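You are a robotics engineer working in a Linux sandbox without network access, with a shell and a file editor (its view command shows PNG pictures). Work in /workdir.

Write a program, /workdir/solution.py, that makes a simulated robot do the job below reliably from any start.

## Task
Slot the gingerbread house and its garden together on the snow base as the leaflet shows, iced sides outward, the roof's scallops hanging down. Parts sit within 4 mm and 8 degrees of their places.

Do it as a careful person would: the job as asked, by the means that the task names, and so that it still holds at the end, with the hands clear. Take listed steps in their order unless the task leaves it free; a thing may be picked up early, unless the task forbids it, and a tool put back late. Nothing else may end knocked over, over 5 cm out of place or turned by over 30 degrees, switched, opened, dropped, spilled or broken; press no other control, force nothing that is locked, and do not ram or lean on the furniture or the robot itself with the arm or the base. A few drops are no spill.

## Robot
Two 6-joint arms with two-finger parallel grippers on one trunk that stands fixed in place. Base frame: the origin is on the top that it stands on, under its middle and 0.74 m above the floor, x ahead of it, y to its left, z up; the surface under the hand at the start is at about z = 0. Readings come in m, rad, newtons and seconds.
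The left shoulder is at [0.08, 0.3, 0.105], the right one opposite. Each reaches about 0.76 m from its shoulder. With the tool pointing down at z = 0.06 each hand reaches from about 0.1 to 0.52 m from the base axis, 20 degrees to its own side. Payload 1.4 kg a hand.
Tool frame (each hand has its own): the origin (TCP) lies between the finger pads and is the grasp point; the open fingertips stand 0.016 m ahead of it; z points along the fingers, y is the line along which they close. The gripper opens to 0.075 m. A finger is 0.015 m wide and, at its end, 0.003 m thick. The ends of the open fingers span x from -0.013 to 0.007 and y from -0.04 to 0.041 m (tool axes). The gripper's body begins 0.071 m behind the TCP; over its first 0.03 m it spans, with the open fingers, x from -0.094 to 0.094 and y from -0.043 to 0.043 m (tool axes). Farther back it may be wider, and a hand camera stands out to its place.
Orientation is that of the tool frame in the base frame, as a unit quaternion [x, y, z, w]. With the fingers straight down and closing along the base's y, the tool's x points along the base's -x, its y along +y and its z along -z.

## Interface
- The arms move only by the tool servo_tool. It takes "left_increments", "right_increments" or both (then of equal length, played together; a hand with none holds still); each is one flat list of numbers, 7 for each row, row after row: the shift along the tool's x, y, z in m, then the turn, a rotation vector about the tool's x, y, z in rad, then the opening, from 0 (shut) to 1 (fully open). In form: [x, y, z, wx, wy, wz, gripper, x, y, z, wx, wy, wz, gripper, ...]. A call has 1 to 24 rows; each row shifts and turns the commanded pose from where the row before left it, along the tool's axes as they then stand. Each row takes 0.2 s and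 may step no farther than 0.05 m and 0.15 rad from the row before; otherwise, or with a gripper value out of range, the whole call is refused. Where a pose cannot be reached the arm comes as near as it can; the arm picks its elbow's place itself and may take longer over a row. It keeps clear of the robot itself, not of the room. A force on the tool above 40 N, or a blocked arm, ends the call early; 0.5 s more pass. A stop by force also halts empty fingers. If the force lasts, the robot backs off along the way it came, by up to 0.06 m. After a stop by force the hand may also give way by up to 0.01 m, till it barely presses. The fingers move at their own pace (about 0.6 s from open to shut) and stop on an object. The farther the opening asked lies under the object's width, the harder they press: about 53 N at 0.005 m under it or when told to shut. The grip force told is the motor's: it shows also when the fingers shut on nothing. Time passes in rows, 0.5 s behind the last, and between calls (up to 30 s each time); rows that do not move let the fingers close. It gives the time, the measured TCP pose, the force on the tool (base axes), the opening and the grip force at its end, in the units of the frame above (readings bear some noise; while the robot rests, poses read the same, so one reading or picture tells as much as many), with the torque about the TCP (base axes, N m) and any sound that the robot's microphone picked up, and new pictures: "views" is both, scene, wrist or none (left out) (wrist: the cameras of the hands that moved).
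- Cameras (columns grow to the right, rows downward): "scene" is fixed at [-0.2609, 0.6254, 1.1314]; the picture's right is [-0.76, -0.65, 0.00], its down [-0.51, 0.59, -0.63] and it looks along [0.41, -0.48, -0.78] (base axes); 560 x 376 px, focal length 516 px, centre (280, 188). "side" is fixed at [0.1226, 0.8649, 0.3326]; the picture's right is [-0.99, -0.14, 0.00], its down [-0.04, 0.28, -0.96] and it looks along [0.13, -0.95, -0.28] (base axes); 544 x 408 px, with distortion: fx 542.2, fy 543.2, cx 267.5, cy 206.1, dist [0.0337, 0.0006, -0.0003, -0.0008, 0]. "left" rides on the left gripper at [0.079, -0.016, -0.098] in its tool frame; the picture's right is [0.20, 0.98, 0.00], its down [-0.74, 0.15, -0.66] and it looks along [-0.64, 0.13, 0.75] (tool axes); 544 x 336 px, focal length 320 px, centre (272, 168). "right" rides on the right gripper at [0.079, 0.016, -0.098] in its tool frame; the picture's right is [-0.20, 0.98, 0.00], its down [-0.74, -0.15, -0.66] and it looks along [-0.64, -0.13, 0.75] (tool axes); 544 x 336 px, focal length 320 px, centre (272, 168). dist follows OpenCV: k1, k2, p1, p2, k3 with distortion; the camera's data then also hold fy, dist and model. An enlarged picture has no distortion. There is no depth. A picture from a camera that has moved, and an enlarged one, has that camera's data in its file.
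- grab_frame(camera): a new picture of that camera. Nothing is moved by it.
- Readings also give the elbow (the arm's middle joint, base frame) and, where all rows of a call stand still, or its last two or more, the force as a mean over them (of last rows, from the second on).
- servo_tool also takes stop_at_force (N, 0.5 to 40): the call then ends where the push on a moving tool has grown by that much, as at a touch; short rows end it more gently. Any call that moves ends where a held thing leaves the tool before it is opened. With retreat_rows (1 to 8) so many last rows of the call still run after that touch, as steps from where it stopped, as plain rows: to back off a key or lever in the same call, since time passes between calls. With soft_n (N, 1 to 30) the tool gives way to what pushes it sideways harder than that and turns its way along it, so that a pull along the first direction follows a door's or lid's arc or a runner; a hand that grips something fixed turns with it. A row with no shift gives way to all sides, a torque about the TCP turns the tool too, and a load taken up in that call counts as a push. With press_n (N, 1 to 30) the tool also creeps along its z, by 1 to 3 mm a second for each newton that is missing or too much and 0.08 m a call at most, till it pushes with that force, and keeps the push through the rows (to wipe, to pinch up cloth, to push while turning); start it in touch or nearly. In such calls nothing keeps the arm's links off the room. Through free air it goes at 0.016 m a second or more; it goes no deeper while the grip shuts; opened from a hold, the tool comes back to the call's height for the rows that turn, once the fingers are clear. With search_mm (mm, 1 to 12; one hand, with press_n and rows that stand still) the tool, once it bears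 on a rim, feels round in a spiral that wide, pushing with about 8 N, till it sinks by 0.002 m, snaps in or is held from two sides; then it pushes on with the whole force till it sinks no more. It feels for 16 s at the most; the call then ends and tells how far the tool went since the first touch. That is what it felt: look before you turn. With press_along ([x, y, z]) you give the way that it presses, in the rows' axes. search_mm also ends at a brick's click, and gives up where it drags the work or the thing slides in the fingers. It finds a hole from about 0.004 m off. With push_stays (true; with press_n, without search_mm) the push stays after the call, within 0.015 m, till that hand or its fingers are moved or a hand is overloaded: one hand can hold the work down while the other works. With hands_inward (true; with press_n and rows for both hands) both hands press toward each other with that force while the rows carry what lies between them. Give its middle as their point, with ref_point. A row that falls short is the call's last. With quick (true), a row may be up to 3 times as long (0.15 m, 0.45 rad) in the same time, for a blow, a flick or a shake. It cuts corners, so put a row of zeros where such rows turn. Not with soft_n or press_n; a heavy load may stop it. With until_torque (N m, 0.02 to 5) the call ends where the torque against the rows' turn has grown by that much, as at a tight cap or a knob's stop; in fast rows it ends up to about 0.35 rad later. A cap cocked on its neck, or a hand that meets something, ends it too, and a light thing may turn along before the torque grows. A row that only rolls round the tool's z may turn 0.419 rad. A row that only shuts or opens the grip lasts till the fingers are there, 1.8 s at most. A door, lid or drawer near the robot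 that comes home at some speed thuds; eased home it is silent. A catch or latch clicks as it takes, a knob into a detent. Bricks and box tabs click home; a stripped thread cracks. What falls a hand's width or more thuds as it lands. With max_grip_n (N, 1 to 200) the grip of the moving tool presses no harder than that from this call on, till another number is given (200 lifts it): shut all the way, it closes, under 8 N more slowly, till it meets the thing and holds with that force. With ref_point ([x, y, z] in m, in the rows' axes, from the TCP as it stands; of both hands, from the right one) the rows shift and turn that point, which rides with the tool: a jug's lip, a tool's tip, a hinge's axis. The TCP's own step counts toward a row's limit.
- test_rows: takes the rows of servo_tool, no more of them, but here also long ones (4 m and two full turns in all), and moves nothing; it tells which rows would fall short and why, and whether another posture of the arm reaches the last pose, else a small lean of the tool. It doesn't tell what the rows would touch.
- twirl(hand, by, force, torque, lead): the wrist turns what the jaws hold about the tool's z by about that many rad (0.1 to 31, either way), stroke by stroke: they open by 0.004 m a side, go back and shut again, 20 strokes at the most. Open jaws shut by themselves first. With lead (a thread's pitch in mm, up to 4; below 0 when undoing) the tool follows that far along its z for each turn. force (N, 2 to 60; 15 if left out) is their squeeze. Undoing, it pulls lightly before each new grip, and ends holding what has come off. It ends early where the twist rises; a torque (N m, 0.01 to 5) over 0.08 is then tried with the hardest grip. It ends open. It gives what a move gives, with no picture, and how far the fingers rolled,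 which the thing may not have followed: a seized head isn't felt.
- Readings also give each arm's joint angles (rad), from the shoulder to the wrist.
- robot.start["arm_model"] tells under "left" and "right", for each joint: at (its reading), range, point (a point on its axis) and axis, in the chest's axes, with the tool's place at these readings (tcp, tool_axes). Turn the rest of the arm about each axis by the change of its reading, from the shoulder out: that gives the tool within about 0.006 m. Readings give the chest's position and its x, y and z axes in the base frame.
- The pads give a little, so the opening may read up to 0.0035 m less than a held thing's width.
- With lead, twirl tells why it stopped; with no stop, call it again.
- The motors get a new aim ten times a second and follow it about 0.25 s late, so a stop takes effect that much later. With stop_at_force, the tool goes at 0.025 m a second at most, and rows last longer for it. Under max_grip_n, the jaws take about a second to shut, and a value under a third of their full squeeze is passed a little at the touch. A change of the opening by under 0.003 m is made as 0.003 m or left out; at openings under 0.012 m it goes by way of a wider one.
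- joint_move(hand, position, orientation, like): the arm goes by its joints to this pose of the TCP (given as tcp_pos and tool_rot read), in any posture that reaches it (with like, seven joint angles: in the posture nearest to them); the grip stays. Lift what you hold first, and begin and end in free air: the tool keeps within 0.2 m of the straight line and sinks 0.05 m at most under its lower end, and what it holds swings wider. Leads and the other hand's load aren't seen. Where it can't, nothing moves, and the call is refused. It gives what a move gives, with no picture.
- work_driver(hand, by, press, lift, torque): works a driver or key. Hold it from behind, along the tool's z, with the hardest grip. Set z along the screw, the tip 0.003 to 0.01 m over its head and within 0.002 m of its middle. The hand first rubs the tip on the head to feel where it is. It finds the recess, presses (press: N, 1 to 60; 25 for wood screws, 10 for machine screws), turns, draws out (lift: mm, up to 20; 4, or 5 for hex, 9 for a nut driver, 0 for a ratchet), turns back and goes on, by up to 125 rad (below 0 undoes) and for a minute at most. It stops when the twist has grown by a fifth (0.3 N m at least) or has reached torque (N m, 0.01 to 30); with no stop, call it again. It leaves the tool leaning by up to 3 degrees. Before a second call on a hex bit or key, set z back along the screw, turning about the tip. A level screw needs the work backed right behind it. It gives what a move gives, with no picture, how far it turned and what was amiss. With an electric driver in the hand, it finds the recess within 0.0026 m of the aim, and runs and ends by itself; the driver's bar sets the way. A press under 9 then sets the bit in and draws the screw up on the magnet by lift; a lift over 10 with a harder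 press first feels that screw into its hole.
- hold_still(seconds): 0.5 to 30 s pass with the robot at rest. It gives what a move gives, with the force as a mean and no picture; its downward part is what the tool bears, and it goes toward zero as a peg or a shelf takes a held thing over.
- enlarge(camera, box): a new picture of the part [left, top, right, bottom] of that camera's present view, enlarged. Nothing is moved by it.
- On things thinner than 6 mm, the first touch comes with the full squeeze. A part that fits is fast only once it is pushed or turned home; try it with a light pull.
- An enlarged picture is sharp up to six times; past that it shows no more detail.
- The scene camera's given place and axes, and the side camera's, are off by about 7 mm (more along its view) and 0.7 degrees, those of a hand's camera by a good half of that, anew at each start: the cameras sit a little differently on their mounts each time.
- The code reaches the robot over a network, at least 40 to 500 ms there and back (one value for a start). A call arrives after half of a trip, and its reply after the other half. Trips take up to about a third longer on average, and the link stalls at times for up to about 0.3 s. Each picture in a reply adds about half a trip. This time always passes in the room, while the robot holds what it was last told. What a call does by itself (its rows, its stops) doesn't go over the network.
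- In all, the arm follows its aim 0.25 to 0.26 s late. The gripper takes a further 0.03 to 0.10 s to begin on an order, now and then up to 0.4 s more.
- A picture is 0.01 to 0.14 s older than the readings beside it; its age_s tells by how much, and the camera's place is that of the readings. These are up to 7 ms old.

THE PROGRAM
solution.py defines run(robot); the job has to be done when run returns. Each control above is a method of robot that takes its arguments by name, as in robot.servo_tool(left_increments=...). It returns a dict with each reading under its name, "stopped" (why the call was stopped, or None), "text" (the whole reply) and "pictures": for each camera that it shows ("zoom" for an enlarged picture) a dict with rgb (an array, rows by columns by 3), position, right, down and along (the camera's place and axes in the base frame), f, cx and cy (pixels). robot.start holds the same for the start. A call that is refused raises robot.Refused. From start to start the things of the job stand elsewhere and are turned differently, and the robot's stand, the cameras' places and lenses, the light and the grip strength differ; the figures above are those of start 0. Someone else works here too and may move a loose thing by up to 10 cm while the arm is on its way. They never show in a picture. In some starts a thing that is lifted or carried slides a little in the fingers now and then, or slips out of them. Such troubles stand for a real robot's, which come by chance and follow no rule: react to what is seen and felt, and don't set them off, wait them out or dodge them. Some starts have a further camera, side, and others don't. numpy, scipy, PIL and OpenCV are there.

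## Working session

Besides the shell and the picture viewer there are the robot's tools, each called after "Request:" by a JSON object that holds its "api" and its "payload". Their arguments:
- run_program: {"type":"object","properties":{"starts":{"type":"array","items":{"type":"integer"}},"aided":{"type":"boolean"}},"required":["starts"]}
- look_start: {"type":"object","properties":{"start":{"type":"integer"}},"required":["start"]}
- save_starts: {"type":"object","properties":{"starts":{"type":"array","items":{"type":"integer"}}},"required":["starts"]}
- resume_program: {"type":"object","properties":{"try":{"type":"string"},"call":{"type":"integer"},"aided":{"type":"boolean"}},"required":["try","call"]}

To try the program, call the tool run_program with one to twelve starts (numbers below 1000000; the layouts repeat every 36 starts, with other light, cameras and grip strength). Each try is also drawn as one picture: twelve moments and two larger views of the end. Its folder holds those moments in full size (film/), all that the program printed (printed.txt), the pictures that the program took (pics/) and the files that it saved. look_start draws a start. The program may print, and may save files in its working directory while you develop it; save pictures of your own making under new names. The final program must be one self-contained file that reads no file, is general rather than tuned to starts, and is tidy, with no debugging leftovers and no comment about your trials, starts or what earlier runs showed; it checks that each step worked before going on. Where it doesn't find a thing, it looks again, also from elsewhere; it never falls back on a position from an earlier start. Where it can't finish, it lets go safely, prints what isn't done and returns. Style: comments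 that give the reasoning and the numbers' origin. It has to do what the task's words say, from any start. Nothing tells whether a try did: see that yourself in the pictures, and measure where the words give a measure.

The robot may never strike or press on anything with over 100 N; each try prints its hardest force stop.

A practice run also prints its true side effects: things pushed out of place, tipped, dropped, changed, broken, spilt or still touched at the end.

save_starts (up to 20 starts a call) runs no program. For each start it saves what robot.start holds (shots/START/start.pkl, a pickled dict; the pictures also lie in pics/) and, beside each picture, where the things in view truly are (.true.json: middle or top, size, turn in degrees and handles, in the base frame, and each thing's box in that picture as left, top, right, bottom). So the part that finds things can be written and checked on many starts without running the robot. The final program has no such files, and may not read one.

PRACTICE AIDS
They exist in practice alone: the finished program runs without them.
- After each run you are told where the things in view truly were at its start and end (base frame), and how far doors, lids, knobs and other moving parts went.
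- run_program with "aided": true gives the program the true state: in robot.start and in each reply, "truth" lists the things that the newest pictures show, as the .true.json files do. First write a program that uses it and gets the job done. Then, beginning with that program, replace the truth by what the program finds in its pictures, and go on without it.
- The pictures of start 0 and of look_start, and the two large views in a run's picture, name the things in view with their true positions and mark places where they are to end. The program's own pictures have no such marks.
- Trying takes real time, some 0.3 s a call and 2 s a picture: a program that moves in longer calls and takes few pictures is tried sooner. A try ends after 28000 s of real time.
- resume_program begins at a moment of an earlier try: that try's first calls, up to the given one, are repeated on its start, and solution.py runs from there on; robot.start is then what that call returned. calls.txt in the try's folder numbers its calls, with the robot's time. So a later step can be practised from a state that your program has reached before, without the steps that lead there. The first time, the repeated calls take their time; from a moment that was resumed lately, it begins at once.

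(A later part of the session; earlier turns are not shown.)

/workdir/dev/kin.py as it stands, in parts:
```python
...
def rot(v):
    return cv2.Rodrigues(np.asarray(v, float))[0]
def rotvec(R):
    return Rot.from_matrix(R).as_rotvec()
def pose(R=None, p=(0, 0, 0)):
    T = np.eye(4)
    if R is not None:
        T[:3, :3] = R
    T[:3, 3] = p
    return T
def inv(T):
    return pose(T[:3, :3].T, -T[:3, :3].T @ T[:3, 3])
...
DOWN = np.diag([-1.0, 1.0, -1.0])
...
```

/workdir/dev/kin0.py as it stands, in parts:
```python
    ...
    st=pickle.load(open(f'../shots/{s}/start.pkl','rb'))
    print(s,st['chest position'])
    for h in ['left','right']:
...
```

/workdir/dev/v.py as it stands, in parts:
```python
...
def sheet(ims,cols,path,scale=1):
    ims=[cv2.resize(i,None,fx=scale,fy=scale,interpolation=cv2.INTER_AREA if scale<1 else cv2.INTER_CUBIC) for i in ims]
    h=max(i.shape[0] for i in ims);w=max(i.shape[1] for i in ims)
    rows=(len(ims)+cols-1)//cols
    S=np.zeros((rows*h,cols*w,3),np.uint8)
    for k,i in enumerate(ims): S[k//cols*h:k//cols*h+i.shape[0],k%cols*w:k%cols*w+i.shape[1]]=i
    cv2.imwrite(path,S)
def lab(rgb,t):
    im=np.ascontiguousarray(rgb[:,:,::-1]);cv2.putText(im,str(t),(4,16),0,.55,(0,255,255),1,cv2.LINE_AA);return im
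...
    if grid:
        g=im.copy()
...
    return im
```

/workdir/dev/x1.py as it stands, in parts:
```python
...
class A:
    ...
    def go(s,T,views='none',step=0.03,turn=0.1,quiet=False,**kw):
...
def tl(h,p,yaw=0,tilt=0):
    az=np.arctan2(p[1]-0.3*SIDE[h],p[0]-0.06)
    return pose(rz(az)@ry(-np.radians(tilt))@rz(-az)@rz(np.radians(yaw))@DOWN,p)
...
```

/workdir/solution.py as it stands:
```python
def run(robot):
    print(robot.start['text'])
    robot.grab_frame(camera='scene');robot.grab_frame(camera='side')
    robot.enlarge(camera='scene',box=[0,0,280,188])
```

View /tmp/c.png

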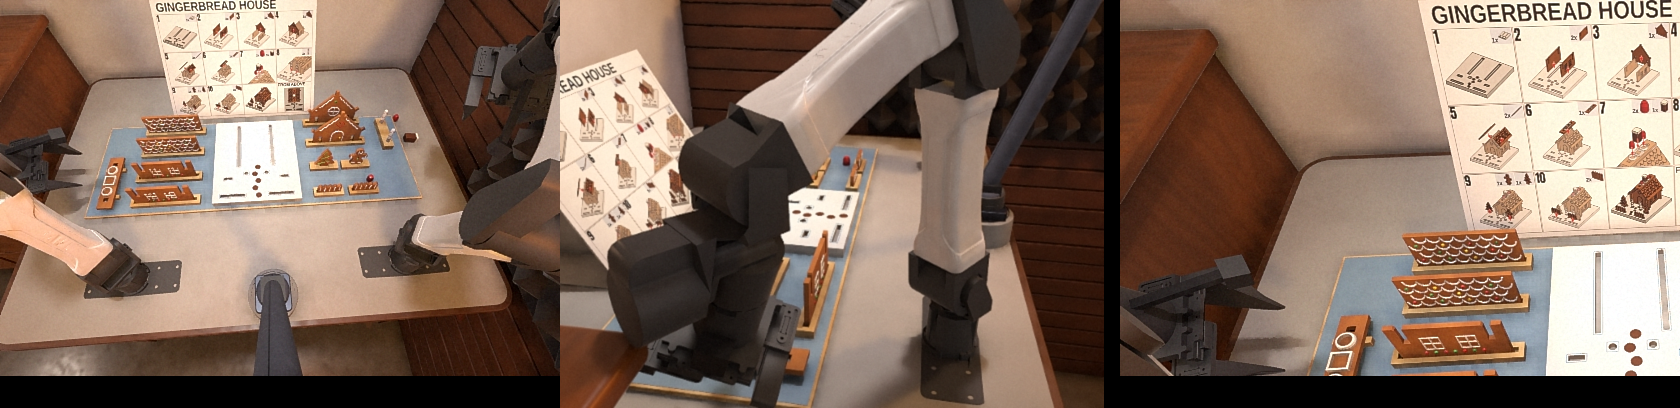

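```bash
cd /workdir
cd dev && cat > shape.py <<'E'
from kin import *
#--
# Colours (sRGB, as seen in good light) by which the two sides of an edge are told apart.
COLOURS = dict(ginger=(165, 88, 45), icing=(240, 228, 215), snow=(245, 232, 220), rim=(165, 185, 200), dot=(135, 85, 75),
               wood=(215, 165, 105), mat=(130, 150, 175), table=(180, 160, 145), red=(185, 30, 35), cocoa=(85, 40, 28),
               green=(85, 140, 45), hollow=(150, 135, 125), finger=(62, 54, 52), paper=(225, 200, 185), unknown=(0, 0, 0))
MATERIALS = list(COLOURS)
LOG_COLOUR = np.log(np.array([COLOURS[m] for m in MATERIALS]) + 12.0)
UNKNOWN = MATERIALS.index('unknown')


def rect(x0, x1, y0, y1):
    return np.array([(x0, y0), (x1, y0), (x1, y1), (x0, y1)], float)


def circle(x, y, r, n=12, a0=0.0, a1=None):
    a = a0 + np.arange(n) * 2 * np.pi / n if a1 is None else np.linspace(a0, a1, n)
    return np.c_[x + r * np.cos(a), y + r * np.sin(a)]


def mirrored(half):
    """An outline from its right half, which runs from the foot to the top."""
    half = np.array(half, float)
    return np.vstack([half, [(-x, y) for x, y in half[::-1] if x > 0]])


def area(loop):
    return 0.5 * np.sum(loop[:, 0] * np.roll(loop[:, 1], -1) - loop[:, 1] * np.roll(loop[:, 0], -1))


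def trapezoids(loops):
    """Cuts an outline with holes into convex four-sided pieces, counter-clockwise."""
    a = np.vstack(loops)
    b = np.vstack([np.roll(loop, -1, 0) for loop in loops])
    levels = np.unique(np.round(a[:, 1], 6))
    spans = {}
    for y0, y1 in zip(levels, levels[1:]):
        mid = (y0 + y1) / 2
        cut = np.nonzero((a[:, 1] < mid) != (b[:, 1] < mid))[0]
        cut = cut[np.argsort(a[cut, 0] + (mid - a[cut, 1]) / (b[cut, 1] - a[cut, 1]) * (b[cut, 0] - a[cut, 0]))]
        for pair in zip(cut[::2], cut[1::2]):
            runs = spans.setdefault(pair, [])
            if runs and runs[-1][1] == y0:
                runs[-1][1] = y1
            else:
                runs.append([y0, y1])

    def at(k, y):
        return a[k, 0] + (y - a[k, 1]) / (b[k, 1] - a[k, 1]) * (b[k, 0] - a[k, 0]), y
    return [np.array([at(i, y0), at(j, y0), at(j, y1), at(i, y1)]) for (i, j), runs in spans.items() for y0, y1 in runs]


class Shape:
    """Convex faces (for rays) and edges (for fitting). Built in millimetres, kept in metres."""

    def __init__(self):
        self.quads, self.materials, self.edges, self.sides, self.smooth = [], [], [], [], []

    def face(self, corners, material):
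        self.quads.append(np.array(corners, float) / 1000)
        self.materials.append(MATERIALS.index(material))

    def edge(self, a, b, n1, n2, smooth=False):
        """An edge between faces with normals n1, n2. A smooth one shows only where it is the outline."""
        self.edges.append(np.array([a, b], float) / 1000)
        self.sides.append([n1, n2])
        self.smooth.append(smooth)

    def prism(self, loops, z0, z1, material, frame=np.eye(3), inside=None, edges=True):
        """The outline loops[0] less the holes loops[1:], from z0 to z1 along the frame's third axis."""
        loops = [np.array(loop, float) for loop in loops]
        loops = [loop if (area(loop) > 0) == (k == 0) else loop[::-1] for k, loop in enumerate(loops)]

        def lift(points, z):
            return np.c_[points, np.full(len(points), z)] @ frame.T
        for piece in trapezoids(loops):
            self.face(lift(piece, z1), material)
            self.face(lift(piece[::-1], z0), material)
        for k, loop in enumerate(loops):
            low, high = lift(loop, z0), lift(loop, z1)
            out = np.cross(np.roll(low, -1, 0) - low, frame[:, 2])
            out /= np.linalg.norm(out, axis=1)[:, None]
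            for i in range(len(loop)):
                j = (i + 1) % len(loop)
                self.face([low[i], low[j], high[j], high[i]], inside if k and inside else material)
                if edges:
                    self.edge(high[i], high[j], frame[:, 2], out[i])
                    self.edge(low[i], low[j], -frame[:, 2], out[i])
                    self.edge(low[j], high[j], out[i], out[j], out[i] @ out[j] > 0.8)
        return self

    def box(self, x0, x1, y0, y1, z0, z1, material, edges=True):
        return self.prism([rect(x0, x1, y0, y1)], z0, z1, material, edges=edges)

    def lathe(self, profile, material, n=16):
        """A round body about z from (radius, z) pairs that go upward."""
        rings = [np.c_[circle(0, 0, r, n), np.full(n, z)] for r, z in profile]
        normals = [np.tile((0.0, 0.0, -1.0), (n, 1))]
        for low, high in zip(rings, rings[1:]):
            out = np.cross(np.roll(low + high, -1, 0) - low - high, high - low)
            normals.append(out / np.linalg.norm(out, axis=1)[:, None])
        normals.append(-normals[0])
        for k, ring in enumerate(rings):
            for i in range(n):
                j = (i + 1) % n
                self.edge(ring[i], ring[j], normals[k][i], normals[k + 1][i], normals[k][i] @ normals[k + 1][i] > 0.6)
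                if k:
                    self.face([rings[k - 1][i], rings[k - 1][j], ring[j], ring[i]], material)
                    self.edge(rings[k - 1][j], ring[j], normals[k][i], normals[k][j], True)
        for ring in (rings[0][::-1], rings[-1]):
            for i in range(0, n, 2):
                self.face([ring.mean(0), ring[i], ring[i + 1], ring[(i + 2) % n]], material)
        return self

    def patch(self, loop, z, material, frame=np.eye(3)):
        """A flat mark on a face."""
        corners = np.c_[loop, np.full(len(loop), z)] @ frame.T
        for piece in trapezoids([loop]):
            self.face(np.c_[piece, np.full(4, z)] @ frame.T, material)
        for a, b in zip(corners, np.roll(corners, -1, 0)):
            self.edge(a, b, frame[:, 2], frame[:, 2])
        return self

    def line(self, points, z, width, material, frame=np.eye(3), edges=True):
        """A piped or printed line on a face; it is fitted along its middle."""
        points = np.c_[points, np.full(len(points), z)] @ frame.T
        for a, b in zip(points, points[1:]):
            side = np.cross(frame[:, 2], b - a)
            side *= width / 2 / np.linalg.norm(side)
            self.face([a - side, b - side, b + side, a + side], material)
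            if edges:
                self.edge(a, b, frame[:, 2], frame[:, 2])
        return self

    def done(self):
        self.quads, self.materials = np.array(self.quads), np.array(self.materials)
        self.edges, self.sides = np.reshape(self.edges, (-1, 2, 3)), np.reshape(self.sides, (-1, 2, 3))
        self.smooth = np.array(self.smooth, bool)
        normals = np.cross(self.quads[:, 2] - self.quads[:, 0], self.quads[:, 3] - self.quads[:, 1])
        self.normals = normals / np.maximum(np.linalg.norm(normals, axis=1), 1e-15)[:, None]
        self.corners = np.unique(self.quads.reshape(-1, 3).round(5), axis=0)
        return self
E
cat > vision.py <<'E'
from shape import *
#--
class Thing:
    """A shape at a pose in the kit's frame. A rough thing only hides others; its edges are not fitted."""

    def __init__(self, name, shape, T=None, rough=False):
        self.name, self.shape, self.rough = name, shape, rough
        self.T = np.eye(4) if T is None else T


class View:
    """A picture. Its camera's pose is that of the thing `mount`; enlargements share it."""

    def __init__(self, picture, mount):
        self.mount, self.rgb = mount, picture['rgb']
        self.f, self.c = picture['f'], np.array([picture['cx'], picture['cy']]) - 0.5
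        self.size = np.array(self.rgb.shape[1::-1])
        self.log = np.log(self.rgb.astype(np.float32) + 12)

    def project(self, points):
        p = move(inv(self.mount.T), points)
        return p[..., :2] / np.maximum(p[..., 2:], 1e-4) * self.f + self.c, p[..., 2]

    def rays(self, pixels):
        d = np.concatenate([(pixels - self.c) / self.f, np.ones_like(pixels[..., :1])], -1)
        return d @ self.mount.T[:3, :3].T

    def sample(self, pixels, blur=0.0):
        image = cv2.GaussianBlur(self.log, (0, 0), blur) if blur else self.log
        return cv2.remap(image, pixels.astype(np.float32), None, cv2.INTER_LINEAR, borderMode=cv2.BORDER_REPLICATE)


def camera_pose(picture):
    return pose(Rot.from_matrix(np.array([picture['right'], picture['down'], picture['along']]).T).as_matrix(),
                picture['position'])


class Caster:
    """Tells for any pixels of a view which thing is seen there, how far off and in about what colour."""

    def __init__(self, view, things):
        self.view = view
        eye = inv(view.mount.T)
        quads, colours, owners, unknown = [], [], [], []
        for k, thing in enumerate(things):
            shape = thing.shape
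            up = shape.normals @ thing.T[2, :3]
            quads.append(move(eye @ thing.T, shape.quads))
            # The light comes from above: upright faces get about 0.7 of the brightness of level ones.
            colours.append(LOG_COLOUR[shape.materials] + np.log(0.7 + 0.3 * np.maximum(up, 0.5 * up))[:, None])
            owners.append(np.full(len(up), k))
            unknown.append(shape.materials == UNKNOWN)
        q = np.concatenate(quads)
        normal = np.cross(q[:, 2] - q[:, 0], q[:, 3] - q[:, 1])
        offset = np.einsum('ij,ij->i', normal, q[:, 0])
        ahead = q[..., 2] > 1e-3
        px = q[..., :2] / np.maximum(q[..., 2:], 1e-3) * view.f + view.c
        low = np.where(ahead.all(1)[:, None], px.min(1), -1e9)
        high = np.where(ahead.all(1)[:, None], px.max(1), 1e9)
        keep = (offset < -1e-14) & ahead.any(1) & (high > -20).all(1) & (low < view.size + 20).all(1)
        q, self.low, self.high = q[keep], low[keep], high[keep]
        self.planes = np.concatenate([np.cross(np.roll(q, -1, 1), q), (normal[keep] / offset[keep, None])[:, None]], 1)
        self.colours = np.vstack([np.concatenate(colours)[keep], LOG_COLOUR[MATERIALS.index('table')]])
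        self.owners = np.append(np.concatenate(owners)[keep], -1)
        self.unknown = np.append(np.concatenate(unknown)[keep], False)

    def cast(self, pixels):
        """Face (-1 for none) and depth for each pixel. Pixels are taken tile by tile, with the faces near the tile."""
        flat = pixels.reshape(-1, 2)
        rays = np.c_[(flat - self.view.c) / self.view.f, np.ones(len(flat))]
        face, depth = np.full(len(flat), -1), np.full(len(flat), 9.0)
        tile = (np.floor(flat / 40) @ (1, 1000)).astype(int)
        order = np.argsort(tile, kind='stable')
        for group in np.split(order, np.nonzero(np.diff(tile[order]))[0] + 1) if len(flat) else []:
            near = np.nonzero((self.high >= flat[group].min(0)).all(1) & (self.low <= flat[group].max(0)).all(1))[0]
            if len(near):
                d = (self.planes[near].reshape(-1, 3) @ rays[group].T).reshape(len(near), 5, -1)
                nearness = np.where(d[:, :4].min(1) >= -1e-13, d[:, 4], 0)
                best, value = nearness.argmax(0), nearness.max(0)
                face[group] = np.where(value > 0, near[best], -1)
                depth[group] = 1 / np.maximum(value, 1 / 9)
        return face.reshape(pixels.shape[:-1]), depth.reshape(pixels.shape[:-1])

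    def render(self, step=1):
        grid = np.stack(np.meshgrid(*(np.arange(n // step) * step + (step - 1) / 2 for n in self.view.size)), -1)
        return self.cast(grid)[0]


class Probes:
    """Points on the visible edges. Across each, the colours that the model predicts are slid along the picture's;
    `score` holds how well they agree at each offset. Comparing logarithms less their mean drops light and colour cast."""
    STEP, HALF = 0.5, 7

    def __init__(self, view, things, reach, scale=1.0, dense=(), most=500):
        self.view, self.scale = view, scale
        caster = Caster(view, things)
        points, along, owner = self.edge_points(view, things, scale, dense)
        px, z = view.project(points)
        keep = (z > 0.02) & (px > 4 * scale).all(1) & (px < view.size - 1 - 4 * scale).all(1)
        points, along, owner, px, z = points[keep], along[keep], owner[keep], px[keep], z[keep]
        tangent = view.project(points + 1e-4 * along)[0] - px
        normal = tangent[:, ::-1] * (1, -1) / np.maximum(np.linalg.norm(tangent, axis=1), 1e-12)[:, None]
        depth = caster.cast(px[:, None] + normal[:, None] * np.array([-0.02, 0.02])[:, None])[1]
        seen = np.nonzero(depth.min(1) > z - 0.0012)[0]
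        special = np.isin(owner[seen], [k for k, thing in enumerate(things) if thing in dense])
        seen = np.concatenate([part[np.linspace(0, len(part) - 1, min(most, len(part))).astype(int)]
                               for part in (seen[special], seen[~special])])
        points, owner, px, normal = points[seen], owner[seen], px[seen], normal[seen]

        fine = (np.arange(-2 * self.HALF - 5, 2 * self.HALF + 5) + 0.5) * self.STEP * scale / 2
        faces = caster.cast(px[:, None] + normal[:, None] * fine[:, None])[0]
        blur = np.exp(-0.5 * ((fine - np.arange(-self.HALF, self.HALF + 1)[:, None] * self.STEP * scale) / (0.75 * scale)) ** 2)
        template = np.log((blur / blur.sum(1)[:, None]) @ np.exp(caster.colours[faces]))
        template = self.emphasise(template - template.mean(1, keepdims=True))
        strength = np.sqrt((template ** 2).sum(2).mean(1))
        keep = (strength > 0.03) & ~caster.unknown[faces].any(1)
        self.owner, self.px, self.normal = owner[keep], px[keep], normal[keep]
        template, strength = template[keep], strength[keep]
        self.things = things
        self.local = points[keep]
        for k in np.unique(self.owner):
            self.local[self.owner == k] = move(inv(things[k].T), self.local[self.owner == k])

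        self.count = int(np.ceil(reach / (self.STEP * scale)))
        self.offsets = np.arange(-self.count, self.count + 1) * self.STEP * scale
        self.score = np.zeros((len(self.px), len(self.offsets)))
        if len(self.px):
            s = np.arange(-self.count - self.HALF, self.count + self.HALF + 1) * self.STEP * scale
            line = self.px[:, None] + self.normal[:, None] * s[:, None]
            aside = self.normal[:, None, ::-1] * (1, -1) * scale
            seen = sum(view.sample(line + k * aside, 0.5 * scale if scale > 1 else 0) for k in (-1, 0, 1)) / 3
            window = np.lib.stride_tricks.sliding_window_view(self.emphasise(seen), 2 * self.HALF + 1, axis=1)
            window = window - window.mean(3, keepdims=True)
            match = np.einsum('ndcw,nwc->nd', window, template) / window.shape[3] / strength[:, None]
            # An edge far fainter than the model's, or than the grain, counts for little.
            floor = 0.02 + 0.2 * strength[:, None]
            self.score = np.maximum(match / np.sqrt((window ** 2).sum(2).mean(2) + floor ** 2), 0)

    @staticmethod
    def emphasise(log_rgb):
        """Shade changes brightness more than hue, so brightness gets half the weight."""
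        return log_rgb - 0.5 * log_rgb.mean(-1, keepdims=True)

    @staticmethod
    def edge_points(view, things, scale, dense):
        points, along, owner = [np.zeros((0, 3))], [np.zeros((0, 3))], [np.zeros(0, int)]
        for k, thing in enumerate(things):
            shape = thing.shape
            if thing.rough or not len(shape.edges):
                continue
            sight = move(inv(thing.T), view.mount.T[:3, 3]) - shape.edges.mean(1)
            distance = np.linalg.norm(sight, axis=1)
            facing = np.einsum('esk,ek->es', shape.sides, sight) / distance[:, None]
            flat = np.einsum('ek,ek->e', shape.sides[:, 0], shape.sides[:, 1]) > 0.999
            shown = np.where(shape.smooth, facing.prod(1) < 0, facing.max(1) > np.where(flat, 0.25, 0.01))
            a, d = shape.edges[shown, 0], np.diff(shape.edges[shown], axis=1)[:, 0]
            length = np.linalg.norm(np.cross(d, sight[shown]), axis=1) / distance[shown] ** 2 * view.f
            n = np.where(length > 2 * scale, np.ceil(length / ((3 if thing in dense else 6) * scale)), 0).astype(int)
            edge = np.repeat(np.arange(len(n)), n)
            share = (np.arange(n.sum()) - np.repeat(np.cumsum(n) - n, n) + 0.5) / n[edge]
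            points.append(move(thing.T, a[edge] + share[:, None] * d[edge]))
            along.append(d[edge] / np.linalg.norm(d[edge], axis=1)[:, None] @ thing.T[:3, :3].T)
            owner.append(np.full(len(edge), k))
        return np.concatenate(points), np.concatenate(along), np.concatenate(owner)

    def linearise(self, free):
        """Where the points now lie along their lines, and how that changes with a small move of each free thing."""
        world = np.empty_like(self.local)
        for k in np.unique(self.owner):
            world[self.owner == k] = move(self.things[k].T, self.local[self.owner == k])
        view = self.view
        px, z = view.project(world)
        gradient = np.c_[self.normal * view.f, -np.einsum('ij,ij->i', self.normal, px - view.c)] / z[:, None]
        gradient = gradient @ view.mount.T[:3, :3].T
        J = np.zeros((len(px), 6 * len(free)))
        for k, thing in enumerate(free):
            rows = np.ones(len(px), bool) if thing is view.mount else \
                self.owner == (self.things.index(thing) if thing in self.things else -1)
            g = gradient[rows] @ thing.T[:3, :3] * (-1 if thing is view.mount else 1)
            J[rows, 6 * k:6 * k + 6] = np.c_[g, np.cross(move(inv(thing.T), world[rows]), g)]
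        return np.einsum('ij,ij->i', self.normal, px - self.px), J

    def peaks(self, at, spread):
        """For each point the best match near `at`: its offset and its score."""
        s = self.score
        is_peak = np.zeros(s.shape, bool)
        is_peak[:, 1:-1] = (s[:, 1:-1] >= s[:, :-2]) & (s[:, 1:-1] > s[:, 2:])
        merit = is_peak * s ** 4 / (1 + ((self.offsets - at[:, None]) / spread) ** 2)
        best = np.clip(merit.argmax(1), 1, s.shape[1] - 2)
        rows = np.arange(len(s))
        a, b, c = s[rows, best - 1], s[rows, best], s[rows, best + 1]
        shift = np.clip(0.5 * (a - c) / np.minimum(a - 2 * b + c, -1e-9), -0.5, 0.5)
        return self.offsets[best] + shift * self.STEP * self.scale, b * is_peak[rows, best]


class Tie:
    """What is known beforehand: `thing` lies at T in the frame of `base` (None: the kit's), give or take
    `spread` (m and rad, along and about the axes of the frame `about`, given in the thing's own)."""

    def __init__(self, thing, base, T, spread, about=np.eye(4)):
        self.thing, self.base, self.T, self.about = thing, base, T, about
        self.weight = np.diag(1 / np.array(spread)) if np.ndim(spread) == 1 else np.linalg.inv(np.linalg.cholesky(spread))

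    def linearise(self, free):
        expected = (self.T if self.base is None else self.base.T @ self.T) @ self.about
        frame = self.thing.T @ self.about
        J = np.zeros((6, 6 * len(free)))
        for k, thing in enumerate(free):
            if thing is self.thing or thing is self.base:
                J[:, 6 * k:6 * k + 6] = adjoint(inv(frame) @ thing.T) * (1 if thing is self.thing else -1)
        return self.weight @ twist(inv(expected) @ frame), self.weight @ J


class Fit:
    """Moves the free things and cameras till the model's edges lie on the pictures' edges.
    `scenes` pairs each view with the things that it may show."""

    def __init__(self, scenes, free, ties):
        self.scenes, self.free, self.ties = scenes, free, ties
        self.random = np.random.default_rng(0)
        self.probes, self.covariance = [], None

    def prior(self):
        terms = [tie.linearise(self.free) for tie in self.ties]
        return np.concatenate([t[0] for t in terms]), np.vstack([t[1] for t in terms])

    def step(self, change):
        for k, thing in enumerate(self.free):
            thing.T = thing.T @ screw(change[6 * k:6 * k + 6])

    def probe(self, reach, scale):
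        self.probes = [Probes(view, things, reach, scale, self.free) for view, things in self.scenes]

    def search(self, rounds=5, tries=600):
        """Draws poses from the prior and narrows in on those whose edges score best, to get past false minima."""
        r, P = self.prior()
        covariance = np.linalg.inv(P.T @ P)
        lines = [(p, *p.linearise(self.free)) for p in self.probes if len(p.px)]
        mean = np.zeros(len(covariance))
        best = mean
        for k in range(rounds):
            draws = mean + self.random.standard_normal((tries, len(mean))) @ np.linalg.cholesky(covariance).T
            draws[0] = best
            total = -1.5 * ((r + draws @ P.T) ** 2).sum(1)
            for p, at, J in lines:
                width = max(1, 2 * (rounds - k) - 1)
                table = cv2.blur(cv2.dilate(p.score ** 4, np.ones((1, width))), (width, 1))
                index = np.clip(np.rint((at + draws @ J.T) / (p.STEP * p.scale)).astype(int) + p.count, 0, 2 * p.count)
                total += table[np.arange(len(at)), index].sum(1)
            elite = draws[np.argsort(-total)[:tries // 15]]
            best, mean = elite[0], elite.mean(0)
            covariance = 0.15 * covariance + np.cov(elite.T)
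        self.step(best)

    def descend(self, spreads):
        for spread in spreads:
            r, P = self.prior()
            H, g = P.T @ P, P.T @ r
            for p in self.probes:
                if len(p.px):
                    at, J = p.linearise(self.free)
                    found, score = p.peaks(at, spread * p.scale)
                    # Neighbouring points share their errors, so each counts as good to a whole pixel only.
                    w = score ** 4 / (1 + ((found - at) / (spread * p.scale)) ** 2) ** 2 / p.scale ** 2
                    H += J.T @ (J * w[:, None])
                    g += J.T @ (w * (at - found))
            self.covariance = np.linalg.inv(H)
            self.step(-self.covariance @ g)

    def run(self, reach=12.0):
        """`reach`: how far, in pixels, the edges may be from where they are expected."""
        while reach > 6:
            self.probe(reach, max(1.0, reach / 12))
            self.search()
            self.descend((2.5, 2, 1.5, 1.2))
            reach /= 2.5
        self.probe(5, 1.0)
        self.descend((2, 1.5, 1, 0.8, 0.7, 0.7))
        return self

    def support(self, thing=None, view=None):
        """How many points on the thing (None: on all that is not free) are in sight, and what share lies on an edge."""
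        good = []
        for p in self.probes:
            if len(p.px) and view in (None, p.view):
                at = p.linearise([])[0]
                found, score = p.peaks(at, 1.0)
                mine = np.array([t is thing if thing else t not in self.free for t in p.things])[p.owner]
                good.append(((score > 0.65) & (np.abs(found - at) < 1.2))[mine])
        good = np.concatenate(good) if good else np.zeros(0)
        return len(good), float(good.mean()) if len(good) else 0.0

    def spread(self, thing):
        k = 6 * self.free.index(thing)
        return self.covariance[k:k + 6, k:k + 6]
E
cat >> kin.py <<'E'
def move(T, points):
    return np.asarray(points) @ T[:3, :3].T + T[:3, 3]
def screw(v):
    return pose(rot(v[3:]), v[:3])
def twist(T):
    return np.concatenate([T[:3, 3], rotvec(T[:3, :3])])
def adjoint(T):
    R = T[:3, :3]
    return np.block([[R, np.cross(T[:3, 3], R.T).T], [np.zeros((3, 3)), R]])
E
cat >> v.py <<'E'
def overlay(fit,k=0,scale=2):
    p=fit.probes[k];v=p.view
    im=cv2.resize(np.ascontiguousarray(v.rgb[:,:,::-1]),None,fx=scale,fy=scale,interpolation=cv2.INTER_CUBIC)
    if len(p.px):
        at=p.linearise([])[0];found,score=p.peaks(at,1.0)
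        good=(score>0.65)&(np.abs(found-at)<1.2)
        for q,g in zip(p.px+p.normal*at[:,None],good):
            cv2.circle(im,tuple(np.rint(((q+0.5)*scale-0.5)*16).astype(int)),16,(0,255,0) if g else (255,0,255),-1,cv2.LINE_AA,4)
    return im
def rectify(view,origin,u,v,ur,vr,ppm=8,grid=10):
    """origin (m), axes; ranges in mm"""
    U,V=np.meshgrid(ur[0]+(np.arange(int((ur[1]-ur[0])*ppm))+.5)/ppm,vr[1]-(np.arange(int((vr[1]-vr[0])*ppm))+.5)/ppm)
    P=np.array(origin)+U[...,None]*np.array(u)/1000+V[...,None]*np.array(v)/1000
    px,z=view.project(P)
    im=cv2.remap(np.ascontiguousarray(view.rgb[:,:,::-1]),px.astype(np.float32),None,cv2.INTER_CUBIC)
    if grid:
        g=im.copy()
        for a in range(int(np.ceil(ur[0]/grid))*grid,int(ur[1])+1,grid):
            x=int((a-ur[0])*ppm);cv2.line(g,(x,0),(x,im.shape[0]),(255,255,0),1)
        for a in range(int(np.ceil(vr[0]/grid))*grid,int(vr[1])+1,grid):
            y=int((vr[1]-a)*ppm);cv2.line(g,(0,y),(im.shape[1],y),(255,255,0),1)
        im=cv2.addWeighted(im,.65,g,.35,0)
        for a in range(int(np.ceil(ur[0]/grid))*grid,int(ur[1])+1,grid): cv2.putText(im,str(a),(int((a-ur[0])*ppm)+2,12),0,.38,(0,255,255),1)
        for a in range(int(np.ceil(vr[0]/grid))*grid,int(vr[1])+1,grid): cv2.putText(im,str(a),(2,int((vr[1]-a)*ppm)-2),0,.38,(0,255,255),1)
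    return im
E
cat > t.py <<'E'
from vision import *
from v import *
import time
np.set_printoptions(precision=4,suppress=True,linewidth=200)
log=pickle.load(open('../runs/006_start11/log.pkl','rb'))
wall=Shape().box(-3.5,3.5,-70,70,0,70,'ginger').done()
roof=Shape().box(-3.5,3.5,-75,75,0,66,'ginger').done()
ridge=Shape().box(-75,75,-18,18,0,7,'ginger').done()
gable=Shape().box(-3.5,3.5,-4,4,110,118,'ginger').done()
stick=Shape().lathe([(5,0),(5,60)],'icing').done()
bg=Shape().box(180,520,-400,450,0,9,'mat',False).done()
things=[Thing('bg',bg)]+[Thing('w',wall,pose(None,(x,.25,.012))) for x in(.24,.31)]+[Thing('r',roof,pose(None,(x,.25,.012))) for x in(.39,.465)]+[Thing('ri',ridge,pose(None,(.3,.392,.019)))]+[Thing('g',gable,pose(None,(x,-.2,.012))) for x in(.4,.475)]+[Thing('s',stick,pose(None,(x,-.345,.012))) for x in(.385,.455)]
cam=Thing('cam',None,camera_pose(log[0][2]))
vs=[View(log[i][2],cam) for i in (0,3,5,7)]
t=time.time()
T0=cam.T.copy()
f=Fit([(v,things) for v in vs],[cam],[Tie(cam,None,T0,[.007,.007,.01,.012,.012,.012])]).run(50)
print(time.time()-t,twist(inv(T0)@cam.T),f.support())
pickle.dump(cam.T,open('cam11.pkl','wb'))
sheet([overlay(f,k,1.3) for k in range(4)],2,'/tmp/c.png')
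E
python3 t.py
```

```text
0.610020637512207 [-0.0059  0.0012 -0.0053  0.0035  0.0102 -0.0123] (975, 0.5374358974358975)
```

View /tmp/c.png

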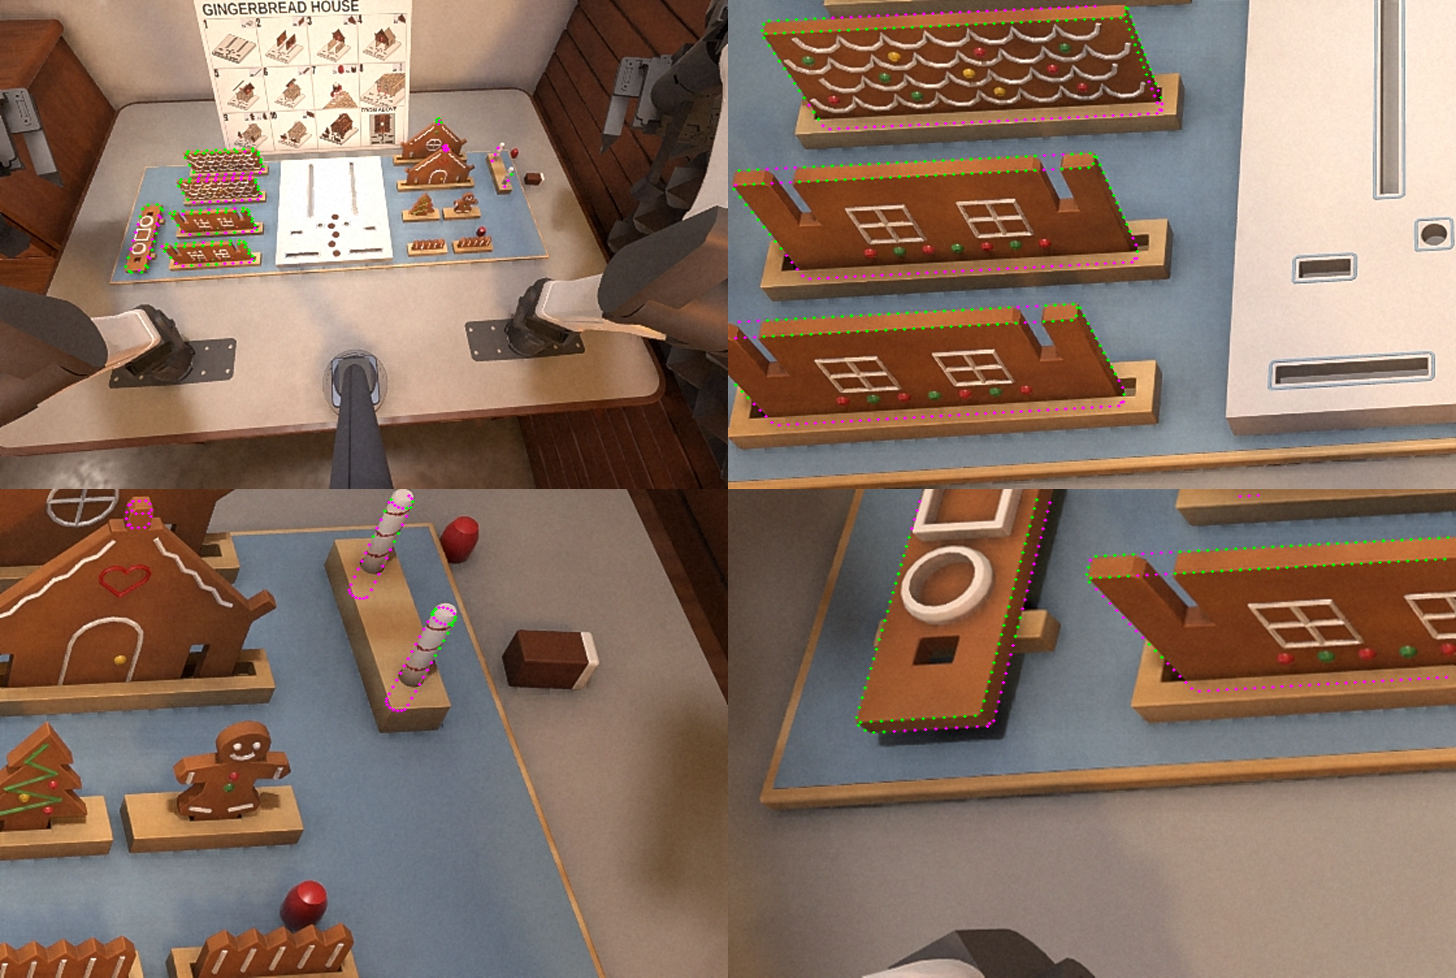

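```bash
cd /workdir/dev && cat > x2.py <<'E'
import pickle
def run(robot):
    L=A(robot,'left');R=A(robot,'right');AR={'left':L,'right':R}
    L.cmd=pose(DOWN,(0.4,0.295,0.13));R.cmd=pose(DOWN,(0.4,-0.295,0.13))
    park={'left':tl('left',(0.25,0.42,0.25),20,30),'right':tl('right',(0.25,-0.42,0.25),-20,30)}
    L.go(tl('left',(0.38,0.30,0.22),0,30));R.go(tl('right',(0.38,-0.30,0.22),0,30))
    L.go(park['left']);R.go(park['right'])
    log=[]
    def shot(h,tag,pts,z=6):
        p=robot.grab_frame(camera=h)['pictures'][h]; log.append((tag,h,p))
        H,W=p['rgb'].shape[:2]
        for x in pts:
            d=np.array(x)-p['position'];u=d@p['right']/(d@p['along'])*p['f']+p['cx'];v=d@p['down']/(d@p['along'])*p['f']+p['cy']
            u=int(np.clip(u-W/z/2,0,W-W/z));v=int(np.clip(v-H/z/2,0,H-H/z))
            r=robot.enlarge(camera=h,box=[u,v,u+int(W/z),v+int(H/z)]); log.append((tag,h,r['pictures']['zoom']))
    pts=[(.27,0,.02),(.42,0,.02),(.28,-.2,.04),(.44,-.2,.07),(.42,-.37,.03),(.28,.25,.04),(.43,.25,.04),(.3,.39,.02),(.25,-.36,0)]
    shot('scene','sc',pts,5.5)
    L.go(tl('left',(0.2,0.3,0.36),0,50))
    shot('side','sd',pts,3.5)
    pickle.dump(log,open('log.pkl','wb'))
E
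cat kin.py x1.py x2.py > ../solution.py
```

```text
(no output)
```

Request:
{"api": "run_program", "payload": {"starts": [11,18]}}

```text
start 11: the program ran to its end; ended at 12 s after 25 calls; force stops 0; side effects: none; picture: runs/008_start11/film.png
truly, at the start (base frame, m): gingerbread side wall middle [0.24, 0.25, 0.047], turned -90.0 degrees; gingerbread side wall middle [0.31, 0.25, 0.047], turned -90.0 degrees; gingerbread door gable middle [0.4, -0.2, 0.071], turned -90.0 degrees; gingerbread window gable middle [0.475, -0.2, 0.071], turned -90.0 degrees; gingerbread roof panel middle [0.39, 0.25, 0.045], turned -90.0 degrees; gingerbread roof panel middle [0.465, 0.25, 0.045], turned -90.0 degrees; gingerbread ridge strip middle [0.3, 0.392, 0.026], turned -90.0 degrees; gingerbread chimney middle [0.405, -0.424, 0.01], turned 173.0 degrees; gumdrop middle [0.486, -0.404, 0.011], turned -45.0 degrees; peppermint stick middle [0.385, -0.345, 0.042], turned -90.0 degrees; gingerbread fence middle [0.24, -0.155, 0.03], turned -90.0 degrees; gumdrop middle [0.271, -0.27, 0.02], turned 141.0 degrees; peppermint stick middle [0.455, -0.345, 0.042], turned -90.0 degrees; gingerbread fence middle [0.24, -0.245, 0.03], turned -90.0 degrees; gingerbread fir tree middle [0.32, -0.155, 0.05], turned -90.0 degrees; gingerbread man middle [0.32, -0.24, 0.047], turned -90.0 degrees
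truly, at the end (base frame, m): gingerbread side wall middle [0.24, 0.25, 0.047], turned -90.0 degrees; gingerbread side wall middle [0.31, 0.25, 0.047], turned -90.0 degrees; gingerbread door gable middle [0.4, -0.2, 0.071], turned -90.0 degrees; gingerbread window gable middle [0.475, -0.2, 0.071], turned -90.0 degrees; gingerbread roof panel middle [0.39, 0.25, 0.045], turned -90.0 degrees; gingerbread roof panel middle [0.465, 0.25, 0.045], turned -90.0 degrees; gingerbread ridge strip middle [0.3, 0.392, 0.026], turned -90.0 degrees; gingerbread chimney middle [0.405, -0.424, 0.01], turned 173.0 degrees; gumdrop middle [0.486, -0.404, 0.011], turned -45.0 degrees; peppermint stick middle [0.385, -0.345, 0.042], turned -90.0 degrees; gingerbread fence middle [0.24, -0.155, 0.03], turned -90.0 degrees; gumdrop middle [0.271, -0.27, 0.02], turned 141.0 degrees; peppermint stick middle [0.455, -0.345, 0.042], turned -90.0 degrees; gingerbread fence middle [0.24, -0.245, 0.03], turned -90.0 degrees; gingerbread fir tree middle [0.32, -0.155, 0.05], turned -90.0 degrees; gingerbread man middle [0.32, -0.24, 0.047], turned -90.0 degrees
left 1.8 err mm [ -6.9  -3.9 -11.5] deg [-0.9745  1.3994  0.0948] dq [  3.     -15.8355  54.6031 -13.7615 -11.7963  14.    ] F [1.5, -0.4, 2.9] None
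right 3.7 err mm [-4.5  3.3 -4.3] deg [ 1.0044  1.9831 -0.2055] dq [  2.      10.1645  -3.3969  26.2385 -11.7963  14.    ] F [2.1, -0.1, 3.1] None
left 5.5 err mm [  1.2   2.3 -12. ] deg [ 0.0339 -1.0464  1.4953] dq [ -8.9557 -27.6343  75.4341 -62.3853   2.0766  20.9712] F [0.3, -0.2, 0.1] None
right 7.3 err mm [ 7.1 -0.5 -0.6] deg [ 0.506  -0.8749 -1.1439] dq [  8.0443  14.3657  -1.5659 -20.3853   2.0766  34.9712] F [0.9, 0.0, 1.8] None
unreachable 5 6 [-0.2182 -0.5866  1.3804  1.5426  1.4656 -0.1118]
unreachable 6 6 [-0.     -0.6004  1.3066  1.5627  1.5708  0.    ]
left 10.6 err mm [  3.2  -3.4 -11.1] deg [-0.3191 -0.3107 -2.2983] dq [-30.     -40.6167  88.3758 -52.6871 -57.7963 -42.    ] F [1.0, 1.0, -1.9] None

start 18: the program ran to its end; ended at 13 s after 25 calls; force stops 0; side effects: none; picture: runs/008_start18/film.png
truly, at the start (base frame, m): gingerbread side wall middle [0.24, 0.25, 0.047], turned -90.0 degrees; gingerbread side wall middle [0.31, 0.25, 0.047], turned -90.0 degrees; gingerbread door gable middle [0.4, -0.2, 0.071], turned -90.0 degrees; gingerbread window gable middle [0.475, -0.2, 0.071], turned -90.0 degrees; gingerbread roof panel middle [0.39, 0.25, 0.045], turned -90.0 degrees; gingerbread roof panel middle [0.465, 0.25, 0.045], turned -90.0 degrees; gingerbread ridge strip middle [0.3, 0.392, 0.026], turned -90.0 degrees; gingerbread chimney middle [0.439, -0.426, 0.01], turned -6.0 degrees; gumdrop middle [0.195, -0.351, 0.008], turned 83.0 degrees; peppermint stick middle [0.385, -0.345, 0.042], turned -90.0 degrees; gingerbread fence middle [0.24, -0.155, 0.03], turned -90.0 degrees; gumdrop middle [0.523, -0.306, 0.008], turned 101.0 degrees; peppermint stick middle [0.455, -0.345, 0.042], turned -90.0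 degrees; gingerbread fence middle [0.24, -0.245, 0.03], turned -90.0 degrees; gingerbread fir tree middle [0.32, -0.155, 0.05], turned -90.0 degrees; gingerbread man middle [0.32, -0.24, 0.047], turned -90.0 degrees
truly, at the end (base frame, m): gingerbread side wall middle [0.24, 0.25, 0.047], turned -90.0 degrees; gingerbread side wall middle [0.31, 0.25, 0.047], turned -90.0 degrees; gingerbread door gable middle [0.4, -0.2, 0.071], turned -90.0 degrees; gingerbread window gable middle [0.475, -0.2, 0.071], turned -90.0 degrees; gingerbread roof panel middle [0.39, 0.25, 0.045], turned -90.0 degrees; gingerbread roof panel middle [0.465, 0.25, 0.045], turned -90.0 degrees; gingerbread ridge strip middle [0.3, 0.392, 0.026], turned -90.0 degrees; gingerbread chimney middle [0.439, -0.426, 0.01], turned -6.0 degrees; gumdrop middle [0.195, -0.351, 0.008], turned 83.0 degrees; peppermint stick middle [0.385, -0.345, 0.042], turned -90.0 degrees; gingerbread fence middle [0.24, -0.155, 0.03], turned -90.0 degrees; gumdrop middle [0.523, -0.306, 0.008], turned 101.0 degrees; peppermint stick middle [0.455, -0.345, 0.042], turned -90.0 degrees; gingerbread fence middle [0.24, -0.245, 0.03], turned -90.0 degrees; gingerbread fir tree middle [0.32, -0.155, 0.05], turned -90.0 degrees; gingerbread man middle [0.32, -0.24, 0.047], turned -90.0 degrees
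left 2.0 err mm [ -2.7  -2.7 -11.9] deg [-0.8934  0.927   0.2351] dq [  2.      -8.8355  52.6031 -27.7615 -11.7963  10.    ] F [2.4, -0.5, 3.5] None
right 3.8 err mm [-3.5  1.8 -6.1] deg [ 1.0632  2.2331 -0.4268] dq [ -3.      13.1645   1.6031  23.2385 -13.7963  14.    ] F [2.2, 0.7, 2.8] None
left 5.6 err mm [  4.9   0.  -10.4] deg [-0.1998 -1.2997  1.1728] dq [  3.0443 -20.6343  64.4341 -62.3853   0.0766  27.9712] F [2.1, -0.7, 0.9] None
right 7.5 err mm [ 7.2  0.2 -2.2] deg [ 0.8568 -1.2674 -0.8912] dq [  1.0443   5.3657  10.4341 -29.3853 -11.9234  27.9712] F [1.2, 0.3, 2.9] None
unreachable 5 6 [-0.2182 -0.5866  1.3804  1.5426  1.4656 -0.1118]
unreachable 6 6 [-0.     -0.6004  1.3066  1.5627  1.5708  0.    ]
left 11.0 err mm [  2.    0.6 -12.3] deg [-0.6857 -0.5669 -0.6991] dq [-73.     -52.6167 101.3758 -59.6871 -69.7963 -44.    ] F [0.6, 2.9, -0.8] None
```

```bash
cd /workdir/dev && cat > cal0.py <<'E'
from vision import *
from v import *
np.set_printoptions(precision=4,suppress=True,linewidth=200)
def loadfixed(things):
    out={}
    for s in (11,18):
        log=pickle.load(open(f'../runs/008_start{s}/log.pkl','rb'))
        for tag in('sc','sd'):
            ps=[l[2] for l in log if l[0]==tag]
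            cam=Thing('cam',None,camera_pose(ps[0]));T0=cam.T.copy()
            vs=[View(p,cam) for p in ps]
            Fit([(vs[0],things)],[cam],[Tie(cam,None,T0,[.007,.007,.01,.012,.012,.012])]).run(12)
            f=Fit([(v,things) for v in vs[1:]],[cam],[Tie(cam,None,T0,[.007,.007,.01,.012,.012,.012])])
            f.probe(8,1);f.descend((3,2,2,1.5));f.run(5)
            print(s,tag,twist(inv(T0)@cam.T),f.support())
            out[s,tag]=(vs,f)
    return out
def mosaic(vs,origin,u,v,ur,vr,ppm,grid=10):
    U,V=np.meshgrid(ur[0]+(np.arange(int((ur[1]-ur[0])*ppm))+.5)/ppm,vr[1]-(np.arange(int((vr[1]-vr[0])*ppm))+.5)/ppm)
    P=np.array(origin)+U[...,None]*np.array(u)/1000+V[...,None]*np.array(v)/1000
    im=None
    for k,w in enumerate(vs):
        a=rectify(w,origin,u,v,ur,vr,ppm,grid);px,z=w.project(P);m=((px>1)&(px<w.size-2)).all(-1)
        if im is None: im=a
        else: im[m]=a[m]
    return im
E
cat > t.py <<'E'
from cal0 import *
wall=Shape().box(-3.5,3.5,-70,70,0,70,'ginger').done()
roof=Shape().box(-3.5,3.5,-75,75,0,66,'ginger').done()
ridge=Shape().box(-75,75,-18,18,0,7,'ginger').done()
stick=Shape().lathe([(5,0),(5,56),(3,60)],'icing').done()
fence=Shape().box(-3.5,3.5,-30,30,0,28,'ginger').done()
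bg=Shape().box(180,520,-400,450,0,9,'mat',False).done()
things=[Thing('bg',bg)]+[Thing('w',wall,pose(None,(x,.25,.012))) for x in(.24,.31)]+[Thing('r',roof,pose(None,(x,.25,.012))) for x in(.39,.465)]+[Thing('ri',ridge,pose(None,(.3,.392,.019)))]+[Thing('s',stick,pose(None,(x,-.345,.012))) for x in(.385,.455)]
o=loadfixed(things)
# which height makes the base agree between views
for z in np.arange(16,30,1.0):
    ims=[cv2.cvtColor(mosaic(o[k][0],(0,0,z/1000),(0,-1,0),(1,0,0),(-90,90),(215,330),2,0),cv2.COLOR_BGR2GRAY).astype(float) for k in[(11,'sc'),(18,'sc'),(18,'sd')]]
    print(z,[np.round(cv2.phaseCorrelate(ims[0],i)[0],1) for i in ims[1:]])
cv2.imwrite('/tmp/c.png',mosaic(o[18,'sc'][0],(0,0,.023),(0,-1,0),(1,0,0),(-110,110),(185,515),4))
E
python3 t.py
```

```text
11 sc [-0.0059  0.0027 -0.0045  0.0055  0.0098 -0.0111] (1460, 0.5267123287671233)
11 sd [-0.0041  0.0023  0.0011  0.0039  0.0026 -0.0074] (1795, 0.5877437325905293)
18 sc [0.005  0.0025 0.0085 0.0037 0.0032 0.0091] (1395, 0.6222222222222222)
18 sd [ 0.0037  0.003  -0.0035  0.0014  0.0035  0.0016] (1692, 0.4308510638297872)
16.0 [array([3.4, 9.1]), array([52.1, 16.6])]
17.0 [array([3. , 8.4]), array([47.4, 15.4])]
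18.0 [array([2.7, 7.7]), array([43.4, 14.1])]
19.0 [array([2.4, 7. ]), array([39.2, 12.7])]
20.0 [array([1.8, 6.2]), array([34.7, 11.4])]
21.0 [array([1.6, 5.5]), array([30.9, 10.1])]
22.0 [array([1.2, 4.8]), array([26.5,  8.7])]
23.0 [array([0.9, 4. ]), array([22.6,  7.5])]
24.0 [array([0.6, 3.3]), array([17.8,  6.1])]
25.0 [array([0.2, 2.7]), array([13.5,  4.7])]
26.0 [array([-0.1,  1.8]), array([9.3, 3.4])]
27.0 [array([-0.4,  1.1]), array([5.1, 2.1])]
28.0 [array([-0.9,  0.5]), array([0.6, 0.9])]
29.0 [array([-1.1, -0.2]), array([-3.4, -0.4])]
```

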